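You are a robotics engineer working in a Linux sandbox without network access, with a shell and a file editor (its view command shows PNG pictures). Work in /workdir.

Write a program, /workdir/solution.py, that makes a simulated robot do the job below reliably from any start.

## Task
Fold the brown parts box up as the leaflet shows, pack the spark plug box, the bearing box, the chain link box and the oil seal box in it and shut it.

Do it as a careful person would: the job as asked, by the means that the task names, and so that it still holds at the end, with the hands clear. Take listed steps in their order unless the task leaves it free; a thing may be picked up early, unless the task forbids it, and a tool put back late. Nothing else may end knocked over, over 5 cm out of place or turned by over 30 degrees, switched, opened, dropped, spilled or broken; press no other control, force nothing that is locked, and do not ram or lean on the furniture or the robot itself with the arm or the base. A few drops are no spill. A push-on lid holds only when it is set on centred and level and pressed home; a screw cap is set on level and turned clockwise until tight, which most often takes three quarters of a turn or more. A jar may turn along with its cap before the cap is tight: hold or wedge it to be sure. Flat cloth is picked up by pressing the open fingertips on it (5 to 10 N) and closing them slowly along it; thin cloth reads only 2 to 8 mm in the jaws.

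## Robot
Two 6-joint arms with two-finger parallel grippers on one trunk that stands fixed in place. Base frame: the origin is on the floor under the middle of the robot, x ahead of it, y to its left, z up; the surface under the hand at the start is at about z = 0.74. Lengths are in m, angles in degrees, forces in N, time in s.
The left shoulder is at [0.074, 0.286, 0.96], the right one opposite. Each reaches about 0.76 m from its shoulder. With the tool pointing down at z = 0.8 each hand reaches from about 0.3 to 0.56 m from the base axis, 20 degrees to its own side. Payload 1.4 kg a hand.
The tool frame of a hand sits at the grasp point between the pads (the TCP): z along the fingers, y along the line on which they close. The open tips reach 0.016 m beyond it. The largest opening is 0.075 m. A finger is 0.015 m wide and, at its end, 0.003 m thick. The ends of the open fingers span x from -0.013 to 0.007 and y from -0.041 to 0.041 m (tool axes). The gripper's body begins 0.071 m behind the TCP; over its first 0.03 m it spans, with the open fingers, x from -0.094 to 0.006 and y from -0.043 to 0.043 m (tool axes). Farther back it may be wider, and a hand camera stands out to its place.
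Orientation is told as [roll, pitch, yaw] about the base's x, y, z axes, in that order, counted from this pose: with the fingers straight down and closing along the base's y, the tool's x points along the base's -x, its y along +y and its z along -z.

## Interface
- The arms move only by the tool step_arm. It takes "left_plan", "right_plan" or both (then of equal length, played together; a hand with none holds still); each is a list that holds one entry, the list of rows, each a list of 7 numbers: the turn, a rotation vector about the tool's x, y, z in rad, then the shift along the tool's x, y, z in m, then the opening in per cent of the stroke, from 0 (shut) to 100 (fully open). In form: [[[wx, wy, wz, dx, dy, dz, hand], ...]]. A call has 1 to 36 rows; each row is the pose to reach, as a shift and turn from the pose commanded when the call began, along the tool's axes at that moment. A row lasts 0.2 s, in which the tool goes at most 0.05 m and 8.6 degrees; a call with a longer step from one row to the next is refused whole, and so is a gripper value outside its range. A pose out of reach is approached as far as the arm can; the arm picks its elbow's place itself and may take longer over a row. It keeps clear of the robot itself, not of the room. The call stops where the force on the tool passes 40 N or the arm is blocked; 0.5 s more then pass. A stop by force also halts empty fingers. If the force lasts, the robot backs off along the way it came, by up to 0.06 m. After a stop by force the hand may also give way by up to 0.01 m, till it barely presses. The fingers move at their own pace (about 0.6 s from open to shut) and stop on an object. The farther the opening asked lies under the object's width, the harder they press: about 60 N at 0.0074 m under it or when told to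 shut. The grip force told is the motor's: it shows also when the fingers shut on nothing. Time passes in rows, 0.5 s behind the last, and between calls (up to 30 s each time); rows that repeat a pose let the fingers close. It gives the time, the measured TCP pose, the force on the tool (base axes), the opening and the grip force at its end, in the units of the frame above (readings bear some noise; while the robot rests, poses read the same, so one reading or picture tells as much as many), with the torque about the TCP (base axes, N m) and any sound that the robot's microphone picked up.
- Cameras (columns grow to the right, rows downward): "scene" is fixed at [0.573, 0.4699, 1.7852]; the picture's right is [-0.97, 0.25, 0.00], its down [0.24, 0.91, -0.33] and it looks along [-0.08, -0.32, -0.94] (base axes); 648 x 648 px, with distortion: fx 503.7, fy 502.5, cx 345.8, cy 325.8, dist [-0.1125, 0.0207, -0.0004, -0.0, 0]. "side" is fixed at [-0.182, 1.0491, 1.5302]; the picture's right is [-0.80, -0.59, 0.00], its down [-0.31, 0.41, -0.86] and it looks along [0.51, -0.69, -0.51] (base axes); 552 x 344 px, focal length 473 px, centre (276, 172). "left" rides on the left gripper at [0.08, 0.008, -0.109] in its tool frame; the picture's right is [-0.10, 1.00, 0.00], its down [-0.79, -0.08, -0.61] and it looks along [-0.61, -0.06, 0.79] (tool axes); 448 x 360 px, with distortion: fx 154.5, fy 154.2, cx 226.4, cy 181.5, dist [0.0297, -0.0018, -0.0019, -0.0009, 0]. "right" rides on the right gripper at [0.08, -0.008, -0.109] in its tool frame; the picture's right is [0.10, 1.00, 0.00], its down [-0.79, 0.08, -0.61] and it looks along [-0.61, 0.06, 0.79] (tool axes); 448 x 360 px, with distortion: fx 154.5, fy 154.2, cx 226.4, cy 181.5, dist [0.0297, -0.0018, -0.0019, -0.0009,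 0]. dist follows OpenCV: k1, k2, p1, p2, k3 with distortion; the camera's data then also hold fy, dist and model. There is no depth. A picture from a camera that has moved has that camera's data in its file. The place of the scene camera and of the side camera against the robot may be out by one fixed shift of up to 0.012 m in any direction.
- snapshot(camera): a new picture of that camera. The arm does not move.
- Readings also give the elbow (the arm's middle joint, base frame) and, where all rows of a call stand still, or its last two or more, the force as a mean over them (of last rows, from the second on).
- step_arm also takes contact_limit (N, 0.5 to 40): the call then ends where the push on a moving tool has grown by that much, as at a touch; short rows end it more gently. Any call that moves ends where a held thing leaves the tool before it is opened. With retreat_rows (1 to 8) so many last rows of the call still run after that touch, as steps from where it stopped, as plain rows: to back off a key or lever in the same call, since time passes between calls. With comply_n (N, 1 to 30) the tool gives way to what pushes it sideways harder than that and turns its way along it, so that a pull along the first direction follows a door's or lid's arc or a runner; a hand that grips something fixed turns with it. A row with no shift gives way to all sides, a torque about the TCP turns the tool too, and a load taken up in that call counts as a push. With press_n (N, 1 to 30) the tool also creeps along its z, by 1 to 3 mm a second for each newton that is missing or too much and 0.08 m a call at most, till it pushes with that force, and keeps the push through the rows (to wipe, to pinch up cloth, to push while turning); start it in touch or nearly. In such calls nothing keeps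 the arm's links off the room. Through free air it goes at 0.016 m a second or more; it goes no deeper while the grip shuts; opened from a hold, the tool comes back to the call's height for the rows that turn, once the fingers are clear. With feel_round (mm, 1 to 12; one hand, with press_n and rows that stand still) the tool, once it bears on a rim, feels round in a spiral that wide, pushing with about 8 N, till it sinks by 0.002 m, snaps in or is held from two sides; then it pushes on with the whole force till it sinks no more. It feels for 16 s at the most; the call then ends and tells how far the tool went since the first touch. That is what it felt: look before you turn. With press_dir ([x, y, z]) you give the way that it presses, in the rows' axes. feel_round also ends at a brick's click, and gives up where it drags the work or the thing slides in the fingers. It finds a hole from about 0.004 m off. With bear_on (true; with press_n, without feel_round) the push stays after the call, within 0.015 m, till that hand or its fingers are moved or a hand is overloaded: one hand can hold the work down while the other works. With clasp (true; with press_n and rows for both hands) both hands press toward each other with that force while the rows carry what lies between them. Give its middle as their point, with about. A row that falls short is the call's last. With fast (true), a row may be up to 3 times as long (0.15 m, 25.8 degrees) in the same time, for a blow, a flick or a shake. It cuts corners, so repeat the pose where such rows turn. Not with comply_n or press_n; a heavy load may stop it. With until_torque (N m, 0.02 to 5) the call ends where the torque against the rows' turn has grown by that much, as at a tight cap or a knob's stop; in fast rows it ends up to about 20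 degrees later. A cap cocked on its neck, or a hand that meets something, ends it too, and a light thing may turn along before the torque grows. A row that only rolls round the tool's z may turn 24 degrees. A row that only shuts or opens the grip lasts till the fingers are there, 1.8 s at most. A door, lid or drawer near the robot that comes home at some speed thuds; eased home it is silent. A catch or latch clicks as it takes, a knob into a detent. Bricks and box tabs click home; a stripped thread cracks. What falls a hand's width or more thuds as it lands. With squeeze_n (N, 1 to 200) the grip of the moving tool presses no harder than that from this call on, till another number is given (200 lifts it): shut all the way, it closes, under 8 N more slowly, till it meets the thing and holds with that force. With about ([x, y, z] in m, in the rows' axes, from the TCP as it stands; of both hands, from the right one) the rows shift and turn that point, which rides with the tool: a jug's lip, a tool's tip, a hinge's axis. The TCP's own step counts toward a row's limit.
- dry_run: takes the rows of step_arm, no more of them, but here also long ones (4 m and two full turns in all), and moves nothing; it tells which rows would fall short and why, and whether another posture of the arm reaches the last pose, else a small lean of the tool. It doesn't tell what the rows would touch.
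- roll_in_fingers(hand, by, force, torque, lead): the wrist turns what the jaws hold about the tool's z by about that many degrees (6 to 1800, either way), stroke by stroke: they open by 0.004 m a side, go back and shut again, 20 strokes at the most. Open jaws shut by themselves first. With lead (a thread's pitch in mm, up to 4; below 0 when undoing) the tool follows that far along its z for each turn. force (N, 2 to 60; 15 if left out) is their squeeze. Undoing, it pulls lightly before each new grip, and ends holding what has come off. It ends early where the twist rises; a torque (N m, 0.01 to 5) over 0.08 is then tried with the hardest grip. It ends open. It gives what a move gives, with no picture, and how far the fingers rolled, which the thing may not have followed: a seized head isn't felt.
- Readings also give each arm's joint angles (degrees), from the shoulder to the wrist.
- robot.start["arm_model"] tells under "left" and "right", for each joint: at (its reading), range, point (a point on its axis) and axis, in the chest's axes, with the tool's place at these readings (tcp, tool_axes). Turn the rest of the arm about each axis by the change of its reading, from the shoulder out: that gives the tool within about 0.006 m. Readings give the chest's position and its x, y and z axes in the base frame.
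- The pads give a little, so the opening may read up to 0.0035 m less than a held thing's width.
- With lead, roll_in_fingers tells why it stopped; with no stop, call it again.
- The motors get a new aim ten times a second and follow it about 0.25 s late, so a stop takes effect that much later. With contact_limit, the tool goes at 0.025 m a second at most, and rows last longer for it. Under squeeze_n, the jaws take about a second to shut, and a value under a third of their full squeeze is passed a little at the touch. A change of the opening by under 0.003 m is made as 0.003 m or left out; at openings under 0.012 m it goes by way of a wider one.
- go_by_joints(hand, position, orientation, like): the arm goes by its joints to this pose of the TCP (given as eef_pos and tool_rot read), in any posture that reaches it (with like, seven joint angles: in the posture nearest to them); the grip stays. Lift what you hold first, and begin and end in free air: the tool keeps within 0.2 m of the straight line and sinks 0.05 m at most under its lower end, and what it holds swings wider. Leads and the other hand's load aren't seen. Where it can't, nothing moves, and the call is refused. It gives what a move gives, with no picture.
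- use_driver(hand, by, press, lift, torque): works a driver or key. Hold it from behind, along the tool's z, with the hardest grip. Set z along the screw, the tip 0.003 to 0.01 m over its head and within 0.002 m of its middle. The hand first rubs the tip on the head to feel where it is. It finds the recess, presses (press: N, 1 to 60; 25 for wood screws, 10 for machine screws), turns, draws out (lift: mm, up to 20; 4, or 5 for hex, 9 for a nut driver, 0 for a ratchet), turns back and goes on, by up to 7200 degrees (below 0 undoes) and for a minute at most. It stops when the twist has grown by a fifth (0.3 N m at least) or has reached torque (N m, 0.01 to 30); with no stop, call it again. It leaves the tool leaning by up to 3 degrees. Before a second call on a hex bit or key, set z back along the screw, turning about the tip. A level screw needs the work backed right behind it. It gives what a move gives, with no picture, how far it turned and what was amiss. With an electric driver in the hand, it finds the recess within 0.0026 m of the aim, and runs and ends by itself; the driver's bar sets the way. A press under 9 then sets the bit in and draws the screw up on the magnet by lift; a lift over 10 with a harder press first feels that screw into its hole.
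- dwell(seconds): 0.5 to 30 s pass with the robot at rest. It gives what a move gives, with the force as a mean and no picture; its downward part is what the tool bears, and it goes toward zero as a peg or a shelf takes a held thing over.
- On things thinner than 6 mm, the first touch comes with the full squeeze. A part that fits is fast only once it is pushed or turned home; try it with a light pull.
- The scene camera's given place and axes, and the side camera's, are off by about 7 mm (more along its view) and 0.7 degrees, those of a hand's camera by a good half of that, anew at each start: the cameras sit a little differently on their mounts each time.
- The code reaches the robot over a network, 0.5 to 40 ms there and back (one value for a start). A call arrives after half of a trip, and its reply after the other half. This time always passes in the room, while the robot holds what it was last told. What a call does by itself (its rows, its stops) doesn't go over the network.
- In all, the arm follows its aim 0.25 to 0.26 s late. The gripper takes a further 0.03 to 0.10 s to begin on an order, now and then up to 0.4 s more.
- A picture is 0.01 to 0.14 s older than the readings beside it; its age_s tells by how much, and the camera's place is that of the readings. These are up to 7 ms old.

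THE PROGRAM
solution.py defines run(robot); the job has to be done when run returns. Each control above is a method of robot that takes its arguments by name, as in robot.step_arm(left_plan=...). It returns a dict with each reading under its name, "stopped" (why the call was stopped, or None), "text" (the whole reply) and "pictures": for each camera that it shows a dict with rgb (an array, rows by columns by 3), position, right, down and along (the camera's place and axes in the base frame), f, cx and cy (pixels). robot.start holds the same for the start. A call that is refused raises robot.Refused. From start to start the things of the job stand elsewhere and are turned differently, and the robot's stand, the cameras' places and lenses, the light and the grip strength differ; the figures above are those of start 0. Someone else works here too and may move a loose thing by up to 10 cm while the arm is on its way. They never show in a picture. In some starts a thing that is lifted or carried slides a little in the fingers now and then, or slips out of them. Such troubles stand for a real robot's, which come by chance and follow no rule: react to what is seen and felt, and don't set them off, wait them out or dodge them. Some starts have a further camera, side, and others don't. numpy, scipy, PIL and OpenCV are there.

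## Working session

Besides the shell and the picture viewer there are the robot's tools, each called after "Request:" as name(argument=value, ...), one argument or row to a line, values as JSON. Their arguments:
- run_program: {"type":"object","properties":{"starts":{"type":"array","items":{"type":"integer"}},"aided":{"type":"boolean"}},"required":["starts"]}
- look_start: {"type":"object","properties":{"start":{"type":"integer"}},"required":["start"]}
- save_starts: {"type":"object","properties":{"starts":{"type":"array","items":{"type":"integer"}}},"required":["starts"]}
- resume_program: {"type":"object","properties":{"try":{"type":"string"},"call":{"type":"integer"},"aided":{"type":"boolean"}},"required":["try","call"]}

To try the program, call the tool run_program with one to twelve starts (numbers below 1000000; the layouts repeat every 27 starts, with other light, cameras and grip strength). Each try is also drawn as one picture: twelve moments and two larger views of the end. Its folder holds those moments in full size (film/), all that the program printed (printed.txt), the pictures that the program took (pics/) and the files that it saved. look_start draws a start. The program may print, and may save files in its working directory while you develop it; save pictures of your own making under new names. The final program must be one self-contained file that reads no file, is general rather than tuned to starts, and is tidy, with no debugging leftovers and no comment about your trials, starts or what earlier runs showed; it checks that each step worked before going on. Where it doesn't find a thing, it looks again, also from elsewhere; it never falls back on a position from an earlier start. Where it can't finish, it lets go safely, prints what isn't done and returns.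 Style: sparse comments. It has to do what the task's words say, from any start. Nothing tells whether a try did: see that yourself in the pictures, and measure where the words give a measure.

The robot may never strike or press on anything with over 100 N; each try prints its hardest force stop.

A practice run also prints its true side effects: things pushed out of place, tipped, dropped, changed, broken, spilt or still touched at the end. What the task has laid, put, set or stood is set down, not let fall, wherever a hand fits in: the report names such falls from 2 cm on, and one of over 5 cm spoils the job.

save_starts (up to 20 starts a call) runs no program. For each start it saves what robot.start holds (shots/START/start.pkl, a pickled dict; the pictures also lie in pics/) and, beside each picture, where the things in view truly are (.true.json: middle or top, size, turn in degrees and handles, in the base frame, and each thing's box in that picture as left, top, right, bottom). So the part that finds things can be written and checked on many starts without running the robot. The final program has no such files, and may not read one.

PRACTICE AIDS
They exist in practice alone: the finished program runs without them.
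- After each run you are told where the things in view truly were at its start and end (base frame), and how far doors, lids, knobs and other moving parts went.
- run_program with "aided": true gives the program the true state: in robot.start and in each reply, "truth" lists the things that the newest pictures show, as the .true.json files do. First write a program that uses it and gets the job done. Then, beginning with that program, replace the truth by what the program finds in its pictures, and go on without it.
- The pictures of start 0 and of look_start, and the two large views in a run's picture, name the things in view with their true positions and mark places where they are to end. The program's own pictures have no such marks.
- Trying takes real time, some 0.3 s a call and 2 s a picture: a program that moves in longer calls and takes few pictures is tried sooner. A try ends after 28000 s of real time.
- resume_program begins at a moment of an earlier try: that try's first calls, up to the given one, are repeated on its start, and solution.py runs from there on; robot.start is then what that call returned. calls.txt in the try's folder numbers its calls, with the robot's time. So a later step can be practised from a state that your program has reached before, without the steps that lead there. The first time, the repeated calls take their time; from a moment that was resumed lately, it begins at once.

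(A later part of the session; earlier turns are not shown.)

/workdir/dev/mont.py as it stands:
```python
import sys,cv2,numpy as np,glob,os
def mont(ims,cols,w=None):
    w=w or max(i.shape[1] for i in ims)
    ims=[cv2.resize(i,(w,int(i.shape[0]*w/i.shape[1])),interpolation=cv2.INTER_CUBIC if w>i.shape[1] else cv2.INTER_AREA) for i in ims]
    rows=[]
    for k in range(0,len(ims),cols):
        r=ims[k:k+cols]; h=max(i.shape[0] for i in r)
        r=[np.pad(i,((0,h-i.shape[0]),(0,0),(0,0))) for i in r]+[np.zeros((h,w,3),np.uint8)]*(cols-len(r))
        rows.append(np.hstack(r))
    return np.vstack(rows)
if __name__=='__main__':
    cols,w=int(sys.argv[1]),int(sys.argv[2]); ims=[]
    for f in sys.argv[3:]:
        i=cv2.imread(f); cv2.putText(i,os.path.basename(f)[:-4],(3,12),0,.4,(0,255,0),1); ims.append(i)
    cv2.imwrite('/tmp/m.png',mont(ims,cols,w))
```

```bash
cd /workdir; ls; ls src dev runs | head -100; cat src/a_geom.py src/b_card.py
```

```text
dev
pics
runs
shots
solution.py
src
start0
dev:
__pycache__
base.py
bot0.py
cal0.pkl
cal0.py
cal1.py
cal2.py
cal3.py
exp.py
fing.py
flatfit.py
handview.py
lab.py
lay.py
ll
mont.py
offs.pkl
prim.py
tmpl.py
view.py

runs:
003_start0
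004_start0
005_start0
006_start0
007_start0
007_start11
008_start0
008_start11
009_start0
010_start0
011_start0
012_start0
013_start0
014_start0
014_start19
014_start23
015_start0
016_start0
016_start19
017_start0
017_start19
018_start0
018_start19
018_start23
019_start0
019_start19
020_start0
020_start19
021_start0
022_start0
023_start0
024_start0
025_start0
026_start0
027_start0
028_start0
029_start0
030_start0
031_start0
032_start0
033_start0
034_start0
035_start0
036_start0
037_start0
038_start0
039_start0
040_start0
041_start0

src:
__pycache__
a_geom.py
b_card.py
c_arm.py
"""Folds the parts box, packs the four small boxes into it and shuts it.

Lengths are in mm, angles in degrees, forces in N. The box frame has its origin on the table
under the middle of the bottom panel, x toward the right side, y toward the lid and z up.
"""
import heapq
import itertools
import re

import cv2
import numpy as np
from scipy.ndimage import map_coordinates
from scipy.optimize import least_squares
from scipy.spatial.transform import Rotation

LEFT, RIGHT = -1, 1
TABLE = 740.0
DOWN = np.diag([-1.0, 1.0, -1.0])
X, Y, Z = np.eye(3)


class Failed(Exception):
    pass


def vec(*a):
    return np.array(a, float)


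def norm(v):
    return np.linalg.norm(v, axis=-1)


def unit(v):
    v = np.asarray(v, float)
    return v / (norm(v)[..., None] + 1e-12)


def cross(a, b):
    return a[..., [1, 2, 0]] * b[..., [2, 0, 1]] - a[..., [2, 0, 1]] * b[..., [1, 2, 0]]


def sin(deg):
    return np.sin(np.radians(deg))


def cos(deg):
    return np.cos(np.radians(deg))


def wrap(deg, period=360):
    return (deg + period / 2) % period - period / 2


def rot(axis, deg=1.0):
    return cv2.Rodrigues(np.asarray(axis, float) * np.radians(deg))[0]


def rotvec(R):
    return np.degrees(Rotation.from_matrix(R).as_rotvec())


def pose(R=None, p=(0, 0, 0)):
    T = np.eye(4)
    if R is not None:
        T[:3, :3] = R
    T[:3, 3] = p
    return T


def flat_pose(x, y, yaw, z=TABLE):
    return pose(rot(Z, yaw), (x, y, z))


def yaw_of(T):
    return np.degrees(np.arctan2(T[1, 0], T[0, 0]))


def inv(T):
    return pose(T[:3, :3].T, -T[:3, :3].T @ T[:3, 3])


def apply(T, p):
    return np.asarray(p, float) @ T[:3, :3].T + T[:3, 3]


def turn_about(axis, point, deg):
    R = rot(axis, deg)
    return pose(R, point - R @ point)


def nudge(x):
    return pose(rot(x[:3]), x[3:6])


def blend(A, B, t):
    R = A[:3, :3] @ rot(rotvec(A[:3, :3].T @ B[:3, :3]), t)
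    return pose(R, A[:3, 3] + t * (B[:3, 3] - A[:3, 3]))


def nearest_rotation(M):
    u, _, v = np.linalg.svd(np.array(M, float))
    return u @ v


def facing(fingers, camera):
    """Tool axes with the fingers along one direction and the camera's side toward the other."""
    z = unit(fingers)
    x = unit(camera - np.dot(camera, z) * z)
    return np.array([x, cross(z, x), z]).T
from a_geom import *  # build: drop

THICK = 3.0
MID = THICK / 2


def mirrored(half):
    return half + [(-x, y) for x, y in half[::-1]]


def blank():
    """Per panel: parent, a point of its hinge, the way it lies from there, and its flat outline."""
    panels = {
        "bottom": (None, (0, 0), (0, 0), mirrored([(96.5, -71.6), (96.5, 71.6)])),
        "front": ("bottom", (0, -71.6), (0, -1), mirrored([(96, -122.7), (96, -71.6)])),
        "top": ("front", (0, -122.7), (0, -1), mirrored([(92, -129.4), (92, -122.7)])),
        "inner": ("top", (0, -129.4), (0, -1), mirrored([(90, -180), (92, -129.4)])),
        "back": ("bottom", (0, 71.6), (0, 1), mirrored([(96, 71.6), (96, 122.7)])),
        "lid": ("back", (0, 122.7), (0, 1), mirrored([(92.5, 122.7), (92.5, 255.1)])),
        "flap": ("lid", (0, 255.1), (0, 1), mirrored([(87, 255.1), (77, 301)])),
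    }
    sided = {
        "side": ("bottom", (96.5, 0), (1, 0), [(96.5, -68.2), (148, -68.2), (148, 68.2), (96.5, 68.2)]),
        "front ear": ("side", (122, -68.2), (0, -1), [(100, -129), (135, -129), (145, -112), (145, -68.2), (100, -68.2)]),
        "back ear": ("side", (122, 68.2), (0, 1), [(100, 68.2), (146, 68.2), (146, 110), (136, 127.5), (100, 127.5)]),
        "wing": ("lid", (92.5, 190), (1, 0), [(92.5, 127), (106, 134), (121, 152), (135, 177), (135, 234), (92.5, 250)]),
    }
    for s in (LEFT, RIGHT):
        for name, (parent, at, way, outline) in sided.items():
            panels[name, s] = ((parent, s) if parent in sided else parent, (s * at[0], at[1]),
                               (s * way[0], way[1]), [(s * x, y) for x, y in outline[::s]])
    return panels


PANELS = blank()
HINGES = [name for name in PANELS if name != "bottom"]


def hinge(name):
    _, at, way, _ = PANELS[name]
    return cross(vec(*way, 0), Z), vec(*at, MID)


def fold(angles):
    """Where each panel lies in the box frame, as a motion from its place in the flat blank."""
    T = {"bottom": np.eye(4)}
    for name in HINGES:
        T[name] = T[PANELS[name][0]] @ turn_about(*hinge(name), angles.get(name, 0.0))
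    return T


def on_card(angles, name, x, y, off=0.0):
    """A point of a panel, given in the flat blank, so far off its outer face."""
    return apply(fold(angles)[name], (x, y, -off))
```

```bash
cd /workdir; cat src/c_arm.py dev/lab.py
```

```text
from b_card import *  # build: drop

JOINTS = [0, 1, 3, 4, 5, 6]
STIFFNESS = vec(350, 350, 300, 50, 20, 15) * 1000 * np.pi / 180
FRICTION = vec(0.08, 0.27, 0.12, 0.6, 0.6, 0.6)
STROKE = 75.0
TIP = vec(2, 0, 16)



def beads(*capsules):
    return np.array([[*p, r] for a, b, r in capsules for p in np.linspace(a, b, 2 + int(norm(vec(*a) - b) / r))])


HAND = beads(((2, 0, 10), (-6, 0, -10), 9), ((-12, 0, -24), (-32, 0, -52), 22), ((-5, 0, -40), (-8, 0, -60), 18),
             ((-55, 0, -58), (-60, 0, -60), 22), ((-43, 0, -105), (-43, 0, -165), 32),
             *[((-80, y, -86), (-8, y, -86), 17) for y in (-29, 0, 29)],
             ((-15, 0, -150), (85, 0, -132), 7), ((92, 0, -124), (93, 0, -126), 21))


class Arm:
    def __init__(self, start, side):
        self.side = side
        self.name = "left" if side == LEFT else "right"
        model = start["arm_model"][self.name]
        chest = 1000 * vec(*start["chest position"])
        self.at = np.array(model["at"])[JOINTS]
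        self.low, self.high = np.array(model["range"])[JOINTS].T + [[4], [-4]]
        self.high[2] = 160
        self.points = 1000 * np.array(model["point"])[JOINTS] + chest
        self.axes = unit(np.array(model["axis"])[JOINTS])
        self.tool = pose(nearest_rotation(model["tool_axes"]).T, 1000 * vec(*model["tcp"]) + chest)
        self.offset, self.shift = np.zeros(6), np.zeros(3)
        self.q = np.array(start[self.name + "_joint angles"])[JOINTS]
        self.read(start)
        self.settle()
        self.opening = self.width

    def read(self, reply):
        n = self.name
        R = Rotation.from_euler("xyz", reply[n + "_tool_rot"], degrees=True).as_matrix() @ DOWN
        self.reading = pose(R, 1000 * vec(*reply[n + "_eef_pos"]))
        self.q = np.array(reply[n + "_joint angles"])[JOINTS]
        self.width = 1000 * reply[n + "_width"]
        self.force = vec(*reply[n + "_force"])
        self.torque = 1000 * vec(*reply[n + "_wrist_torque"])

    def settle(self, q=None):
        self.aim = self.goal = self.q if q is None else q
        self.drag, self.push = np.zeros(6), np.zeros(3)

    def chain(self, q):
        T, points, axes = np.eye(4), [], []
        for p, a, d in zip(self.points, self.axes, q - self.at):
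            points.append(apply(T, p))
            axes.append(T[:3, :3] @ a)
            T = T @ turn_about(a, p, d)
        return T @ self.tool, np.array(points), np.array(axes)

    def fk(self, q):
        return self.chain(q)[0]

    def jacobian(self, q, tip=TIP):
        """The true tool pose at these motor angles, and how the tip shifts and turns with each."""
        T, points, axes = self.chain(q + self.offset)
        return pose(None, self.shift) @ T, np.radians(cross(axes, apply(T, tip) - points)).T, axes.T

    @property
    def now(self):
        return self.jacobian(self.q)[0]

    def tip(self, tip=TIP):
        return apply(self.now, tip)

    def bulk(self, q):
        """Spheres (x, y, z, radius) that cover the arm."""
        T, points, axes = self.chain(q + self.offset)
        _, shoulder, elbow, wrist, knuckle, _ = points
        crook = elbow + 55 * cross(unit(wrist - elbow), axes[2])
        links = beads((shoulder, elbow, 45), (crook, wrist, 40), (wrist - 15 * axes[3], wrist + 15 * axes[3], 36),
                      (wrist, knuckle, 32), (knuckle, knuckle - 20 * axes[4], 34))
        return np.vstack([np.c_[apply(T, HAND[:, :3]), HAND[:, 3]], links]) + [*self.shift, 0]

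    def solve(self, point, R, tip=TIP, q=None):
        """Motor angles that bring the tip to the point; the tool leans off R where the joints need it."""
        q = np.clip(self.goal if q is None else q, self.low, self.high)
        for _ in range(60):
            T, Jp, Jr = self.jacobian(q, tip)
            miss = point - apply(T, tip)
            J = np.vstack([Jp, 0.15 * Jr])
            e = np.r_[miss, 0.15 * rotvec(R @ T[:3, :3].T)]
            free = np.ones(6, bool)
            for _ in range(3):
                A = J * free
                step = np.linalg.solve(A.T @ A + 0.004 * np.eye(6), A.T @ e)
                stuck = free & (((q >= self.high) & (step > 0)) | ((q <= self.low) & (step < 0)))
                if not stuck.any():
                    break
                free &= ~stuck
            size = np.abs(step).max()
            q = np.clip(q + step * min(1, 15 / (size + 1e-9)), self.low, self.high)
            if size < 0.02:
                break
        T = self.jacobian(q)[0]
        return q, norm(point - apply(T, tip)), norm(rotvec(R @ T[:3, :3].T))

    def spring(self, q, force, tip):
        """How far the joints' aim has to lie beyond q for the tip to push with that force."""
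        return np.degrees(self.jacobian(q, tip)[1].T @ force) / STIFFNESS


def gap(a, b):
    return (norm(a[:, None, :3] - b[:, :3]) - a[:, 3:] - b[:, 3]).min()


class Way:
    """A place for a fingertip in the base frame, with the push it is to give there."""

    def __init__(self, point, R, tip=TIP, opening=None, push=(0, 0, 0), speed=150):
        self.point, self.R, self.tip, self.opening = vec(*point), R, vec(*tip), opening
        self.push, self.speed = vec(*push), speed


class Rig:
    def __init__(self, robot):
        self.robot = robot
        self.arms = {s: Arm(robot.start, s) for s in (LEFT, RIGHT)}
        self.text = ""

    def call(self, control, **arguments):
        reply = getattr(self.robot, control)(**arguments)
        if "left_eef_pos" in reply:
            self.text = reply["text"]
            for arm in self.arms.values():
                arm.read(reply)
        return reply

    def wait(self, seconds):
        self.call("dwell", seconds=seconds)

    def jump(self, side, q):
        arm = self.arms[side]
        T = arm.fk(q)
        self.call("go_by_joints", hand=arm.name, position=(T[:3, 3] / 1000).tolist(),
                  orientation=Rotation.from_matrix(T[:3, :3] @ DOWN).as_euler("xyz", degrees=True).tolist(),
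                  like=np.insert(q, 2, 0).tolist())
        arm.settle(q)

    def plan(self, side, ways):
        """For each way, rows of (goal, drag, push, aim, opening) that lead the arm there."""
        arm = self.arms[side]
        q, drag, push, aim, opening = arm.goal, arm.drag, arm.push, arm.aim, arm.opening
        legs = []
        for way in ways:
            rows = []
            legs.append(rows)
            end, miss, _ = arm.solve(way.point, way.R, way.tip, q)
            if miss > 6:
                raise Failed(f"the {arm.name} hand can't reach {np.round(way.point)}")
            A, B = (arm.jacobian(k)[0] @ pose(None, way.tip) for k in (q, end))
            push0, opening0 = push, opening
            opening1 = opening if way.opening is None else way.opening
            steps = max(norm(B[:3, 3] - A[:3, 3]) / (0.2 * way.speed), norm(rotvec(A[:3, :3].T @ B[:3, :3])) / 6,
                        norm(way.push - push) / 6, abs(opening1 - opening) / 25, 1)
            for t in np.linspace(0, 1, int(np.ceil(steps)) + 1)[1:]:
                T = blend(A, B, t)
                last, q = q, end if t == 1 else arm.solve(T[:3, 3], T[:3, :3], way.tip, q)[0]
                drag = np.clip(drag + 3 * (q - last), -FRICTION, FRICTION)
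                push, opening = push0 + t * (way.push - push0), opening0 + t * (opening1 - opening0)
                before, aim = aim, np.clip(q + drag + arm.spring(q, push, way.tip), arm.low - 3, arm.high + 3)
                D = inv(arm.fk(before)) @ arm.fk(aim)
                parts = int(max(norm(D[:3, 3]) / 45, norm(rotvec(D[:3, :3])) / 8)) + 1
                rows += [(q, drag, push, before + (aim - before) * (k + 1) / parts, opening) for k in range(parts)]
        return legs

    def play(self, plans, carrying=False, **options):
        plans = {s: rows for s, rows in plans.items() if rows}
        length = max(map(len, plans.values()), default=0)
        queue = [{s: rows[min(i, len(rows) - 1)] for s, rows in plans.items()} for i in range(length)]
        for _ in range(length + 3):
            if not queue:
                break
            batch, queue = queue[:36], queue[36:]
            arguments = dict(options)
            for s in plans:
                arm = self.arms[s]
                back, steps = inv(arm.fk(arm.aim)), []
                for row in batch:
                    arm.goal, arm.drag, arm.push, arm.aim, arm.opening = row[s]
                    D = back @ arm.fk(arm.aim)
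                    steps.append([*np.radians(rotvec(D[:3, :3])).tolist(), *(D[:3, 3] / 1000).tolist(),
                                  float(np.clip(100 * arm.opening / STROKE, 0, 100))])
                arguments[arm.name + "_plan"] = [steps]
            stopped = self.call("step_arm", **arguments)["stopped"]
            if stopped or "out of reach" in self.text:
                for s in plans:
                    self.arms[s].settle()
                if carrying or "left the tool" not in (stopped or ""):
                    raise Failed(f"the arm stopped: {stopped or 'out of reach'}")
                rest = batch[int(re.search(r"row (\d+)", stopped)[1]) - 1:]
                queue = [{s: (*row[:3], (row[3] + self.arms[s].q) / 2, row[4]) for s, row in rest[0].items()}] + rest + queue

    def move(self, ways, **options):
        plans = {s: self.plan(s, w) for s, w in ways.items()}
        if len({len(legs) for legs in plans.values()}) == 1:
            for legs in zip(*plans.values()):
                n = max(map(len, legs))
                for rows in legs:
                    rows[:] = [rows[i * len(rows) // n] for i in range(n)]
        self.play({s: sum(legs, []) for s, legs in plans.items()}, **options)
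import sys,pickle,builtins,os,glob
sys.path[:0]=['/workdir/src','/workdir/dev']
from c_arm import *
np.set_printoptions(precision=1,suppress=True,linewidth=200)
NAMES={'inner wall':'inner','wall top':'top','front wall':'front','back wall':'back','lid':'lid','lid flap':'flap'}
for s,n in ((LEFT,'left'),(RIGHT,'right')):
    NAMES.update({n+' side':('side',s),n+' front ear':('front ear',s),n+' back ear':('back ear',s),n+' lid wing':('wing',s)})
def short(k): return k if isinstance(k,str) else 'LR'[k[1]>0]+''.join(w[0] for w in k[0].split())
def log(*a):
    if os.environ.get('DRY'): return builtins.print(*a)
    with open('log.txt','a') as f: builtins.print(*a,file=f)
def truth_state(things,angles=None,B=None):
    angles=dict(angles or {}); seen=[]; P=[];Q=[]
    for t in things or []:
        if 'now' in t: k=NAMES[t['name'][16:]]; angles[k]=t['now']; seen.append((k,t))
    F=fold(angles)
    for k,t in seen:
        if PANELS[k][0]=='bottom': P.append(hinge(k)[1]); Q.append(1000*vec(*t['pivot']))
    for t in things or []:
        if t['name']=='brown parts box':
            P.append(vec(0,0,MID)); Q.append(1000*vec(*t['centre'])); yaw=t['yaw']
            P=np.array(P);Q=np.array(Q); R=rot(Z,yaw)
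            if len(P)>3: R=Rotation.align_vectors(Q-Q.mean(0),P-P.mean(0))[0].as_matrix()
            B=pose(R,Q.mean(0)-R@P.mean(0))
            if abs(B[2,3]-TABLE)<1.5 and B[2,2]>cos(.8): B=flat_pose(B[0,3],B[1,3],yaw_of(B))
    return angles,B,[k for k,t in seen]
class Lab(Rig):
    def __init__(s,robot,start=0,ck=None):
        super().__init__(robot); s.pics=[]; s.n=0
        if ck:
            d=pickle.load(open(sorted(glob.glob(f'/workdir/runs/{ck[0]}_start{start}/ck_{ck[1]}.pkl'))[-1],'rb')); s.__dict__.update(d)
        else:
            o=pickle.load(open('/workdir/dev/offs.pkl','rb'))
            for a in s.arms.values():
                if (start,a.name) in o: a.offset,a.shift=o[start,a.name][:6],o[start,a.name][6:]
            s.angles,s.B,_=truth_state(robot.start['truth']); s.start={k:v for k,v in robot.start.items()}
            s.clock=0
    def call(s,c,**k):
        s.n+=1; r=super().call(c,**k); s.clock=r.get('clock',s.clock)
        for w in re.findall(r'.{0,60}(?:click|sound|hear|microph).{0,60}',r['text']): log('   SOUND',s.n,c,w)
        if c=='step_arm':
            x=[l for l in r['text'].split('\n') if not l.startswith(('left_','right_','clock','chest','left joints','right joints'))]
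            if x: log('   #',s.n,x,[a.force.round() for a in s.arms.values()])
        return r
    def plan(s,side,ways):
        a=s.arms[side]; q=a.goal; E=[]
        for w in ways: q,m,e=a.solve(w.point,w.R,w.tip,q); E.append(round(e))
        if max(E)>4: log('   lean off',a.name,E)
        return super().plan(side,ways)
    def play(s,plans,**o):
        n=max(map(len,plans.values())); Q=lambda k,i: plans[k][min(i,len(plans[k])-1)][0] if k in plans else s.arms[k].q
        g=[gap(s.arms[-1].bulk(Q(-1,i)),s.arms[1].bulk(Q(1,i))) for i in range(n)]
        if min(g)<25: log(f'   gap {min(g):.0f} at row {np.argmin(g)}/{n}')
        for k in plans:
            c=[min(S[(S[:,2]-S[:,3]<895)&(S[:,0]>60)][:,[0,3]]@(1,-1),default=999) for S in (s.arms[k].bulk(r[0])[:len(HAND)] for r in plans[k])]
            if min(c)<180: log(f'   body {min(c):.0f} at row {np.argmin(c)}/{n}')
        super().play(plans,**o)
    def expect(s,*a,**k): pass
    def ck(s,name):
        pickle.dump({k:v for k,v in s.__dict__.items() if k not in('robot','pics')},open(f'ck_{name}.pkl','wb')); log('CHECKPOINT',name,'call',s.n)
    def see(s,*cams):
        seen=[]
        for c in cams or ('scene',):
            r=s.call('snapshot',camera=c); s.truth=r['truth']; s.angles,s.B,k=truth_state(r['truth'],s.angles,s.B); seen+=k
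            s.pics.append(dict(n=s.n,cam=c,pic=r['pictures'][c],truth=r['truth'],q={k:a.q for k,a in s.arms.items()},width={k:a.width for k,a in s.arms.items()},push={k:a.push for k,a in s.arms.items()}))
        for p in s.pics[-len(cams or 'x'):]: p.update(angles=dict(s.angles),B=s.B,seen=seen)
        return seen
    def rep(s,tag,side=None,tip=TIP,cams=('scene',)):
        seen=s.see(*cams); o=f'{s.n} t={s.clock} {tag}'
        if side:
            a=s.arms[side]; Bi=inv(s.B)
            o+=f' goal{apply(Bi@a.jacobian(a.goal)[0],tip)} tip{apply(Bi,a.tip(tip))} F{(a.force@s.B[:3,:3]).round()} w{a.width:.1f}'
        log(o,f'box{s.B[:3,3].round()} {yaw_of(s.B):.1f} t{np.degrees(np.arccos(min(1,s.B[2,2]))):.0f}',' '.join(f"{short(k)}={v:.{int(k in('top','inner','front'))}f}{'' if k in seen else '?'}" for k,v in s.angles.items() if abs(v)>1.5))
    def W(s,p,R,tip=TIP,w=None,push=(0,0,0),v=150): return Way(apply(s.B,p),s.B[:3,:3]@R,tip,w,s.B[:3,:3]@vec(*push),v)
    def go(s,side,*ways,**k): s.move({side:ways},**k)
    def hop(s,side,way): s.jump(side,s.arms[side].solve(way.point,way.R,way.tip)[0])
    def here(s,side,tip=TIP): return apply(inv(s.B),s.arms[side].tip(tip))
    def save(s): pickle.dump(dict(start=s.start,pics=s.pics),open('pics.pkl','wb'))
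def hand(out=0,back=0,side=LEFT,turn=0):
    """fingers down; hand leaning `out` to its own side and `back` toward the robot; camera toward the robot turned by `turn` to the outside"""
    return facing((-side*np.tan(np.radians(out)),np.tan(np.radians(back)),-1),rot(Z,side*turn)@-Y)

class Dry(Lab):
    def __init__(s,B,angles={},start=0):
        class R: pass
        R.start=pickle.load(open('/workdir/runs/021_start0/pics.pkl','rb'))['start']; super().__init__(R,start); s.B=B; s.angles=dict(angles)
        for a in s.arms.values(): a.offset*=0; a.shift*=0
    def call(s,c,**k):
        s.n+=1
        for a in s.arms.values(): a.q=a.goal
        return dict(stopped=None)
    def jump(s,side,q): super().jump(side,q); s.arms[side].q=q
    def see(s,*c): return []
    def rep(s,tag,*a,**k): log(tag)
    def ck(s,n): pass
    def expect(s,A={},**k): s.angles.update(A); s.angles.update(k)
```

```bash
cd /workdir; cat dev/prim.py; cat solution.py; cat dev/view.py; cat dev/ll
```

```text
from lab import *
def finger(w):
    z=np.arange(16,-72,-2.); t=np.interp(-z,[-16,0,20,38,55,71],[1.4,3.9,8.7,16,26,26]); back=np.maximum(z-19,-70)
    P=[np.c_[x+0*z,s*(w/2+y)+0*z,z] for s in(1,-1) for x in (8,back,(8+back)/2) for y in (0,t)]
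    return np.vstack(P)
def inside(name,p,m=0):
    O=np.array(PANELS[name][3],float); E=np.roll(O,-1,0)-O; d=p[:,None,:2]-O
    c=(E[:,0]*d[...,1]-E[:,1]*d[...,0])/norm(E); a=np.sign(np.sum(O[:,0]*np.roll(O[:,1],-1)-O[:,1]*np.roll(O[:,0],-1)))
    return (a*c>-m).all(1)
def touch(angles,name,x,y,R,tip=TIP,w=0):
    T=fold(angles)[name]; P=apply(T,(x,y,0)); L=apply(inv(T),(finger(w)-tip)@R.T+P)
    k=inside(name,L,.5); return P-T[:3,2]*max(0,L[k,2].max()),T[:3,2]
def hold(b,s,x,y,out=20,back=10,N=20,f=(0,0),turn=0,z=3):
    R=hand(out,back,s,turn); b.held=(s,vec(x,y,z),R)
    b.go(s,b.W(vec(x,y,z)-R[:,2]*70,R,w=0),b.W(vec(x,y,z)-R[:,2]*8,R),b.W((x,y,z),R,v=40),b.W((x,y,z),R,push=(0,0,-N)),b.W((x,y,z),R,push=(*f,-N)))
def unhold(b,up=85):
    s,p,R=b.held; b.go(s,b.W(p,R),b.W(p-R[:,2]*up,R))
def lift(b,s,H,u,L,R,w,F,fmax,top):
    W=b.W; cam=(b.arms[s].name,); H=vec(*H,0); u=vec(*u,0)
    tip=TIP+(0,np.sign(R[:,1]@u)*w/2,0)
    b.go(s,W(H+u*(L+10)+70*Z,R,tip,w),W(H+u*(L+10)+20*Z,R,tip),W(H+u*(L+7)+6*Z,R,tip,v=40),W(H+u*(L+6),R,tip,v=25),W(H+u*L,R,tip,v=20,push=-3*u-2*Z),W(H+u*L,R,tip,push=-3*u-12*Z))
    log('  seat',b.here(s,tip)); z=b.here(s,tip)[2]; ways=[W(H+u*L+z*Z,R,tip,push=-F*u-14*Z)]
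    for a in range(0,top+1,5):
        f=min(fmax,a/5); r=u*cos(a)+Z*sin(a); t=Z*cos(a)-u*sin(a); c=u*cos(a/2)+Z*sin(a/2)
        ways.append(W(H+r*L+z*Z,R,tip,push=-F*min(1,1.3-a/70)*c+f*t,v=20*L/50))
    b.go(s,*ways); b.rep(f'lift{a}',s,tip,cam)
    p=b.here(s,tip); b.go(s,W(p,R,tip),W(H+u*(L+10)+p[2]*.7*Z,R,tip)); b.rep('off',s,tip,cam)
def sweep(b,s,name,x,y,R,A,f=3,v=50,hinge=None,tip=TIP,w=0,lead=0):
    ways=[]
    for a in A:
        p,n=touch({**b.angles,(hinge or name):a},name,x,y,R,tip,w); ways.append(b.W(p+n*lead,R,tip,w,push=f*n,v=v))
    return ways
def side(b,s,hold_s=5,over=140):
    W=b.W; cam=(b.arms[s].name,); k=('side',s)
    b.move({s:[W((s*160,0,90),hand(10,5,s))],-s:[W((-s*40,0,90),hand(22,10,-s),w=0)]})
    hold(b,-s,-s*10,0,22,N=33,f=(s*8,0))
    lift(b,s,(s*96.5,0),(s,0),51.5,hand(8,0,s),30,26,2.5,40)
    R=hand(28,6,s)
    b.go(s,W((s*160,0,22),R,w=0),W((s*156,0,8),R),*sweep(b,s,k,s*138,0,R,[*range(20,over,10),over],f=4)); b.rep('138',s,TIP,cam)
    b.wait(hold_s)
    b.go(s,*sweep(b,s,k,s*140,0,R,(120,100,80,65),f=0),W((s*140,0,80),R)); b.expect({k:78}); b.rep('off',s,TIP,cam+('scene',))
def ear(b,s,e,stops=((-15,0,15,30,45,60,75,90),(105,120,135,150,160))):
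    W=b.W; cam=(b.arms[s].name,); k=('front ear' if e<0 else 'back ear',s); I=np.interp; A=dict(b.angles)
    def R(a):
        if e<0: return hand(I(a,[0,45,90,150],[32,25,12,5]),I(a,[0,45,110,150],[15,28,28,15]),s,I(a,[0,60,120],[-10,-30,0]))
        return hand(I(a,[0,45,90,150],[32,20,8,3]),I(a,[0,45,110,150],[0,0,0,0]),s,0)
    def at(a,f=1.2,v=70):
        p,n=touch({**A,k:a},k,s*I(a,[30,90],[113,128]),e*I(a,[30,90],[120,113]),R(a)); return W(p,R(a),w=0,push=f*n,v=v)
    a0=A.get(k,0)-15; p=apply(inv(b.B),at(a0).point); b.go(s,W(p-R(0)[:,2]*70,R(0),w=0),at(a0))
    for st in stops: b.go(s,*map(at,st)); b.rep(f'ear{st[-1]}',s,TIP,cam)
    b.wait(2)
    w=[at(a,f=0,v=100) for a in range(st[-1]-15,60,-15)]; p=apply(inv(b.B),w[-1].point)
    b.go(s,*w,W(p+Z*60,R(70))); b.expect({k:80}); b.rep('off',s,TIP,cam+('scene',))
def upright(b,s,to=92):
    W=b.W; cam=(b.arms[s].name,); k=('side',s); R=hand(20,6,s)
    b.go(s,W((s*135,-20,85),R),*sweep(b,s,k,s*138,-20,R,(55,70,80,to),f=1.5)); b.rep('pushed',s,TIP,cam)
    b.go(s,*sweep(b,s,k,s*138,-20,R,(70,),f=0),W((s*125,-20,85),R)); b.rep('off',s,TIP,cam)
def drag(b,goal,N=9,mu=1.):
    B=b.B; R={s:rot(Z,-90)@hand(15,10,s) for s in(-1,1)}
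    P={s:apply(inv(B),B[:3,3]+rot(Z,-wrap(yaw_of(goal)-yaw_of(B))/2)@vec(0,-s*122,3)) for s in(-1,1)}
    at=lambda s,t,z=0: apply(blend(B,goal,t),P[s])+z*Z
    b.move({s:[Way(at(s,0,60),R[s],opening=0),Way(at(s,0,8),R[s]),Way(at(s,0),R[s],speed=40),Way(at(s,0),R[s],push=-N*Z)] for s in(-1,1)})
    n=int(max(norm(at(s,1)-at(s,0)) for s in(-1,1))/10)+1
    b.move({s:[Way(at(s,t),R[s],push=-N*Z+mu*N*unit(at(s,t)-at(s,t-.01))) for t in np.linspace(0,1,n+1)[1:]]+[Way(at(s,1),R[s],push=-N*Z),Way(at(s,1),R[s]),Way(at(s,1,70),R[s])] for s in(-1,1)})
    b.rep('dragged')
def front_up(b,s):
    W=b.W; x=s*55; R=hand(14,5,s,90)
    b.go(s,W((s*90,-150,100),hand(5,0,s,45)),W((x,-185,90),R))
    lift(b,s,(x,-71.6),(0,-1),112.4,R,30,24,1.8,45); b.expect(front=30)
def roll(b,s,x=55):
    W=b.W; x=s*x; cam=(b.arms[s].name,); R=hand(16,3,s,90); g=np.sign(R[1,1]); tip=lambda w: TIP+(0,g*(w/2+.7),0)
    A=dict(b.angles); a0=A['front']; assert a0>5
    def at(a,phi,w=60,f=2,r=38,v=60):
        p,n=touch({**A,'front':a,'top':(t:=np.interp(phi,[0,40,90,120,180],[0,26,72,85,90])),'inner':phi-t},'inner',x,-129.4-r,R,tip(w),w); return W(p,R,tip(w),w,push=f*n,v=v)
    phi=A.get('top',0)+A.get('inner',0)
    def edge(a,out=0,up=0,f=3):
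        Ra=hand(16,np.interp(a,[40,90],[16,3]),s,90); E=on_card({**A,'front':a},'inner',x,-184)
        d=np.interp(a,[15,90],[12,18]); return W(E+Ra[:,2]*d+(0,-out-1.5-.12*d,up),Ra,TIP,0,push=(0,f*(out==0),f*cos(a)*(out==0)),v=70)
    b.go(s,edge(a0,12,40),edge(a0,12),*[edge(a) for a in np.linspace(a0,90,9)]); b.rep('up',s,TIP,cam+('scene',))
    b.go(s,*[at(88,k,f=3,w=min(60,10+k)) for k in (30,45,60)]); b.rep('60',s,tip(60),cam)
    b.go(s,*[at(88,k,f=4) for k in (75,88)]); b.rep('88',s,tip(60),cam)
    def arc(phi,r=44,f=4,pull=3,v=50):
        d=Y*sin(phi)+Z*cos(phi); n=Y*cos(phi)-Z*sin(phi); P=vec(x,-65,53)+r*d-1.5*n; w=float(np.clip(P[1]+79,12,60))
        return W(P,R,tip(w),w,push=f*n+pull*d,v=v)
    b.go(s,arc(90),arc(105)); b.rep('105',s,tip(b.arms[s].width),cam)
    b.go(s,arc(120),arc(135)); b.rep('135',s,tip(b.arms[s].width),cam)
    b.go(s,arc(150),arc(160)); b.rep('160',s,tip(b.arms[s].width),cam)
    b.ck('160'); unhold(b)
    g2=lambda w: TIP+(0,-g*w/2,0); z=b.here(s,tip(30))[2]
    for w in (26,22,18,14,11,8,0):
        b.go(s,*[W((x,-73.5,z),R,g2(max(w,9)),w,v=30)]*2); b.rep(f'w{w}',s,TIP,cam)
    b.go(s,W((x,-68.3,z),R,TIP,30)); b.rep('open',s,TIP,cam)
    b.go(s,W((x,-68.3,100),R,TIP,30)); b.rep('up',s,TIP,cam+('scene','side'))
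def which(robot): return {0.434:0,0.424:19,0.458:23}[robot.start['truth'][0]['centre'][0]]
def tilt(b,s,e,deg=50,back=-3,y=0,N=30):
    W=b.W; cam=(b.arms[s].name,); k=('side',s); a=b.angles[k]; O=vec(0,0,0)
    def at(a,M=np.eye(4),r=30,**kw):
        T=M@turn_about(*hinge(k),a-90); R=facing((0,np.tan(np.radians(back)),-1),-Y)
        return W(apply(T,(s*96.5,y,1.5+r)),T[:3,:3]@R,O,**kw)
    b.go(s,at(a,r=100,w=36),at(a,r=60),at(a,v=80))
    b.go(s,*[at(90,w=0)]*5,squeeze_n=N); b.rep('grip',s,O,cam)
    M=lambda t: turn_about(-e*X,vec(0,e*71.6,0),t)
    B=b.B
    b.go(s,*[at(90,M(t),push=-3*Z) for t in np.linspace(0,deg,8)[1:]]); b.rep('tilted',s,O,cam+('scene',)); b.B=B
    b.go(s,*[at(90,M(t),push=-1*Z) for t in np.linspace(deg,0,8)[1:]],at(90,w=30),at(90,r=100),squeeze_n=200); b.rep('down',s,O,cam+('scene',))
import sys
sys.path.insert(0,'/workdir/dev')
from prim import *
def run(robot):
    b=Lab(robot,0,('038','pinched')); W=b.W; s=RIGHT; x=55; cam=('right',)
    R=hand(16,2,s,90); Q=hand(22,3,-s)
    try:
        unhold(b,80)
        b.go(-s,W((-x,-68,75),Q),W((-x,-68,58),Q,v=40),W((-x,-68,56),Q,push=-25*Z))
        b.rep('down',-s,TIP,cam)
        for N in (14,20,28,40,200):
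            b.go(s,*[W((x,-67.5,9),R,TIP,0,push=-10*Z)]*7,squeeze_n=N); b.rep(f'pinch{N}',s,TIP,cam)
        for N in (40,28,20,12,6):
            b.go(s,*[W((x,-67.5,9),R,TIP,0,push=-10*Z)]*3,squeeze_n=N); b.rep(f'pinch{N}',s,TIP,cam)
        b.go(s,W((x,-68,10),R,TIP,30),squeeze_n=200); b.rep('open',s,TIP,cam)
        b.go(-s,W((-x,-68,56),Q),W((-x-30,-50,110),Q))
        b.go(s,W((x,-68,100),R,TIP,30)); b.rep('up',s,TIP,cam+('scene',)); b.ck('seated')
    finally: b.save()
import sys,glob,os,cv2,pickle,numpy as np
from mont import mont
# usage: view.py run[_startN] cams n0 n1|- cols width [x0 y0 x1 y1]
a=sys.argv[1:]
run=a.pop(0) if a[0][0].isdigit() else ''
d=sorted(glob.glob(f'/workdir/runs/{run}*'),key=os.path.getmtime)[-1]
cams=a[0].split(','); ims=[]
sel=[int(x) for x in a[1].split(',') if x] if a[2]=='-' else range(int(a[1]),int(a[2])+1)
for p in pickle.load(open(d+'/pics.pkl','rb'))['pics']:
    if p['cam'] in cams and (p['n'] in sel or a[2]=='-' and any(0<k-p['n']<len(cams) for k in sel)):
        i=p['pic']['rgb'][...,::-1]; w=int(a[4]); h=w*4//5
        if p['cam'] in('scene','side'):
            from base import project
            c=project(p['pic'],p['B'][:3,3]/1000+(0,0,.03)); r=int(os.environ.get('R',110))
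            i=cv2.getRectSubPix(np.ascontiguousarray(i),(2*r,2*r*4//5),tuple(map(float,c)))
        elif len(a)>5: x0,y0,x1,y1=map(int,a[5:9]); i=i[y0:y1,x0:x1]
        i=cv2.resize(i,(w,h),interpolation=cv2.INTER_CUBIC)
        cv2.putText(i,f"{p['n']} {p['cam']}",(3,14),0,.5,(0,255,0),1); ims.append(i)
cv2.imwrite('/tmp/m.png',mont(ims[:24],int(a[3]))); print(d,len(ims))
#!/bin/bash
n=$(ls -d /workdir/runs/* | tail -1 | xargs basename | cut -d_ -f1)
for d in /workdir/runs/${n}_*; do echo "== $(basename $d)"; cat $d/log.txt 2>/dev/null | ${1:-cat}; done
```

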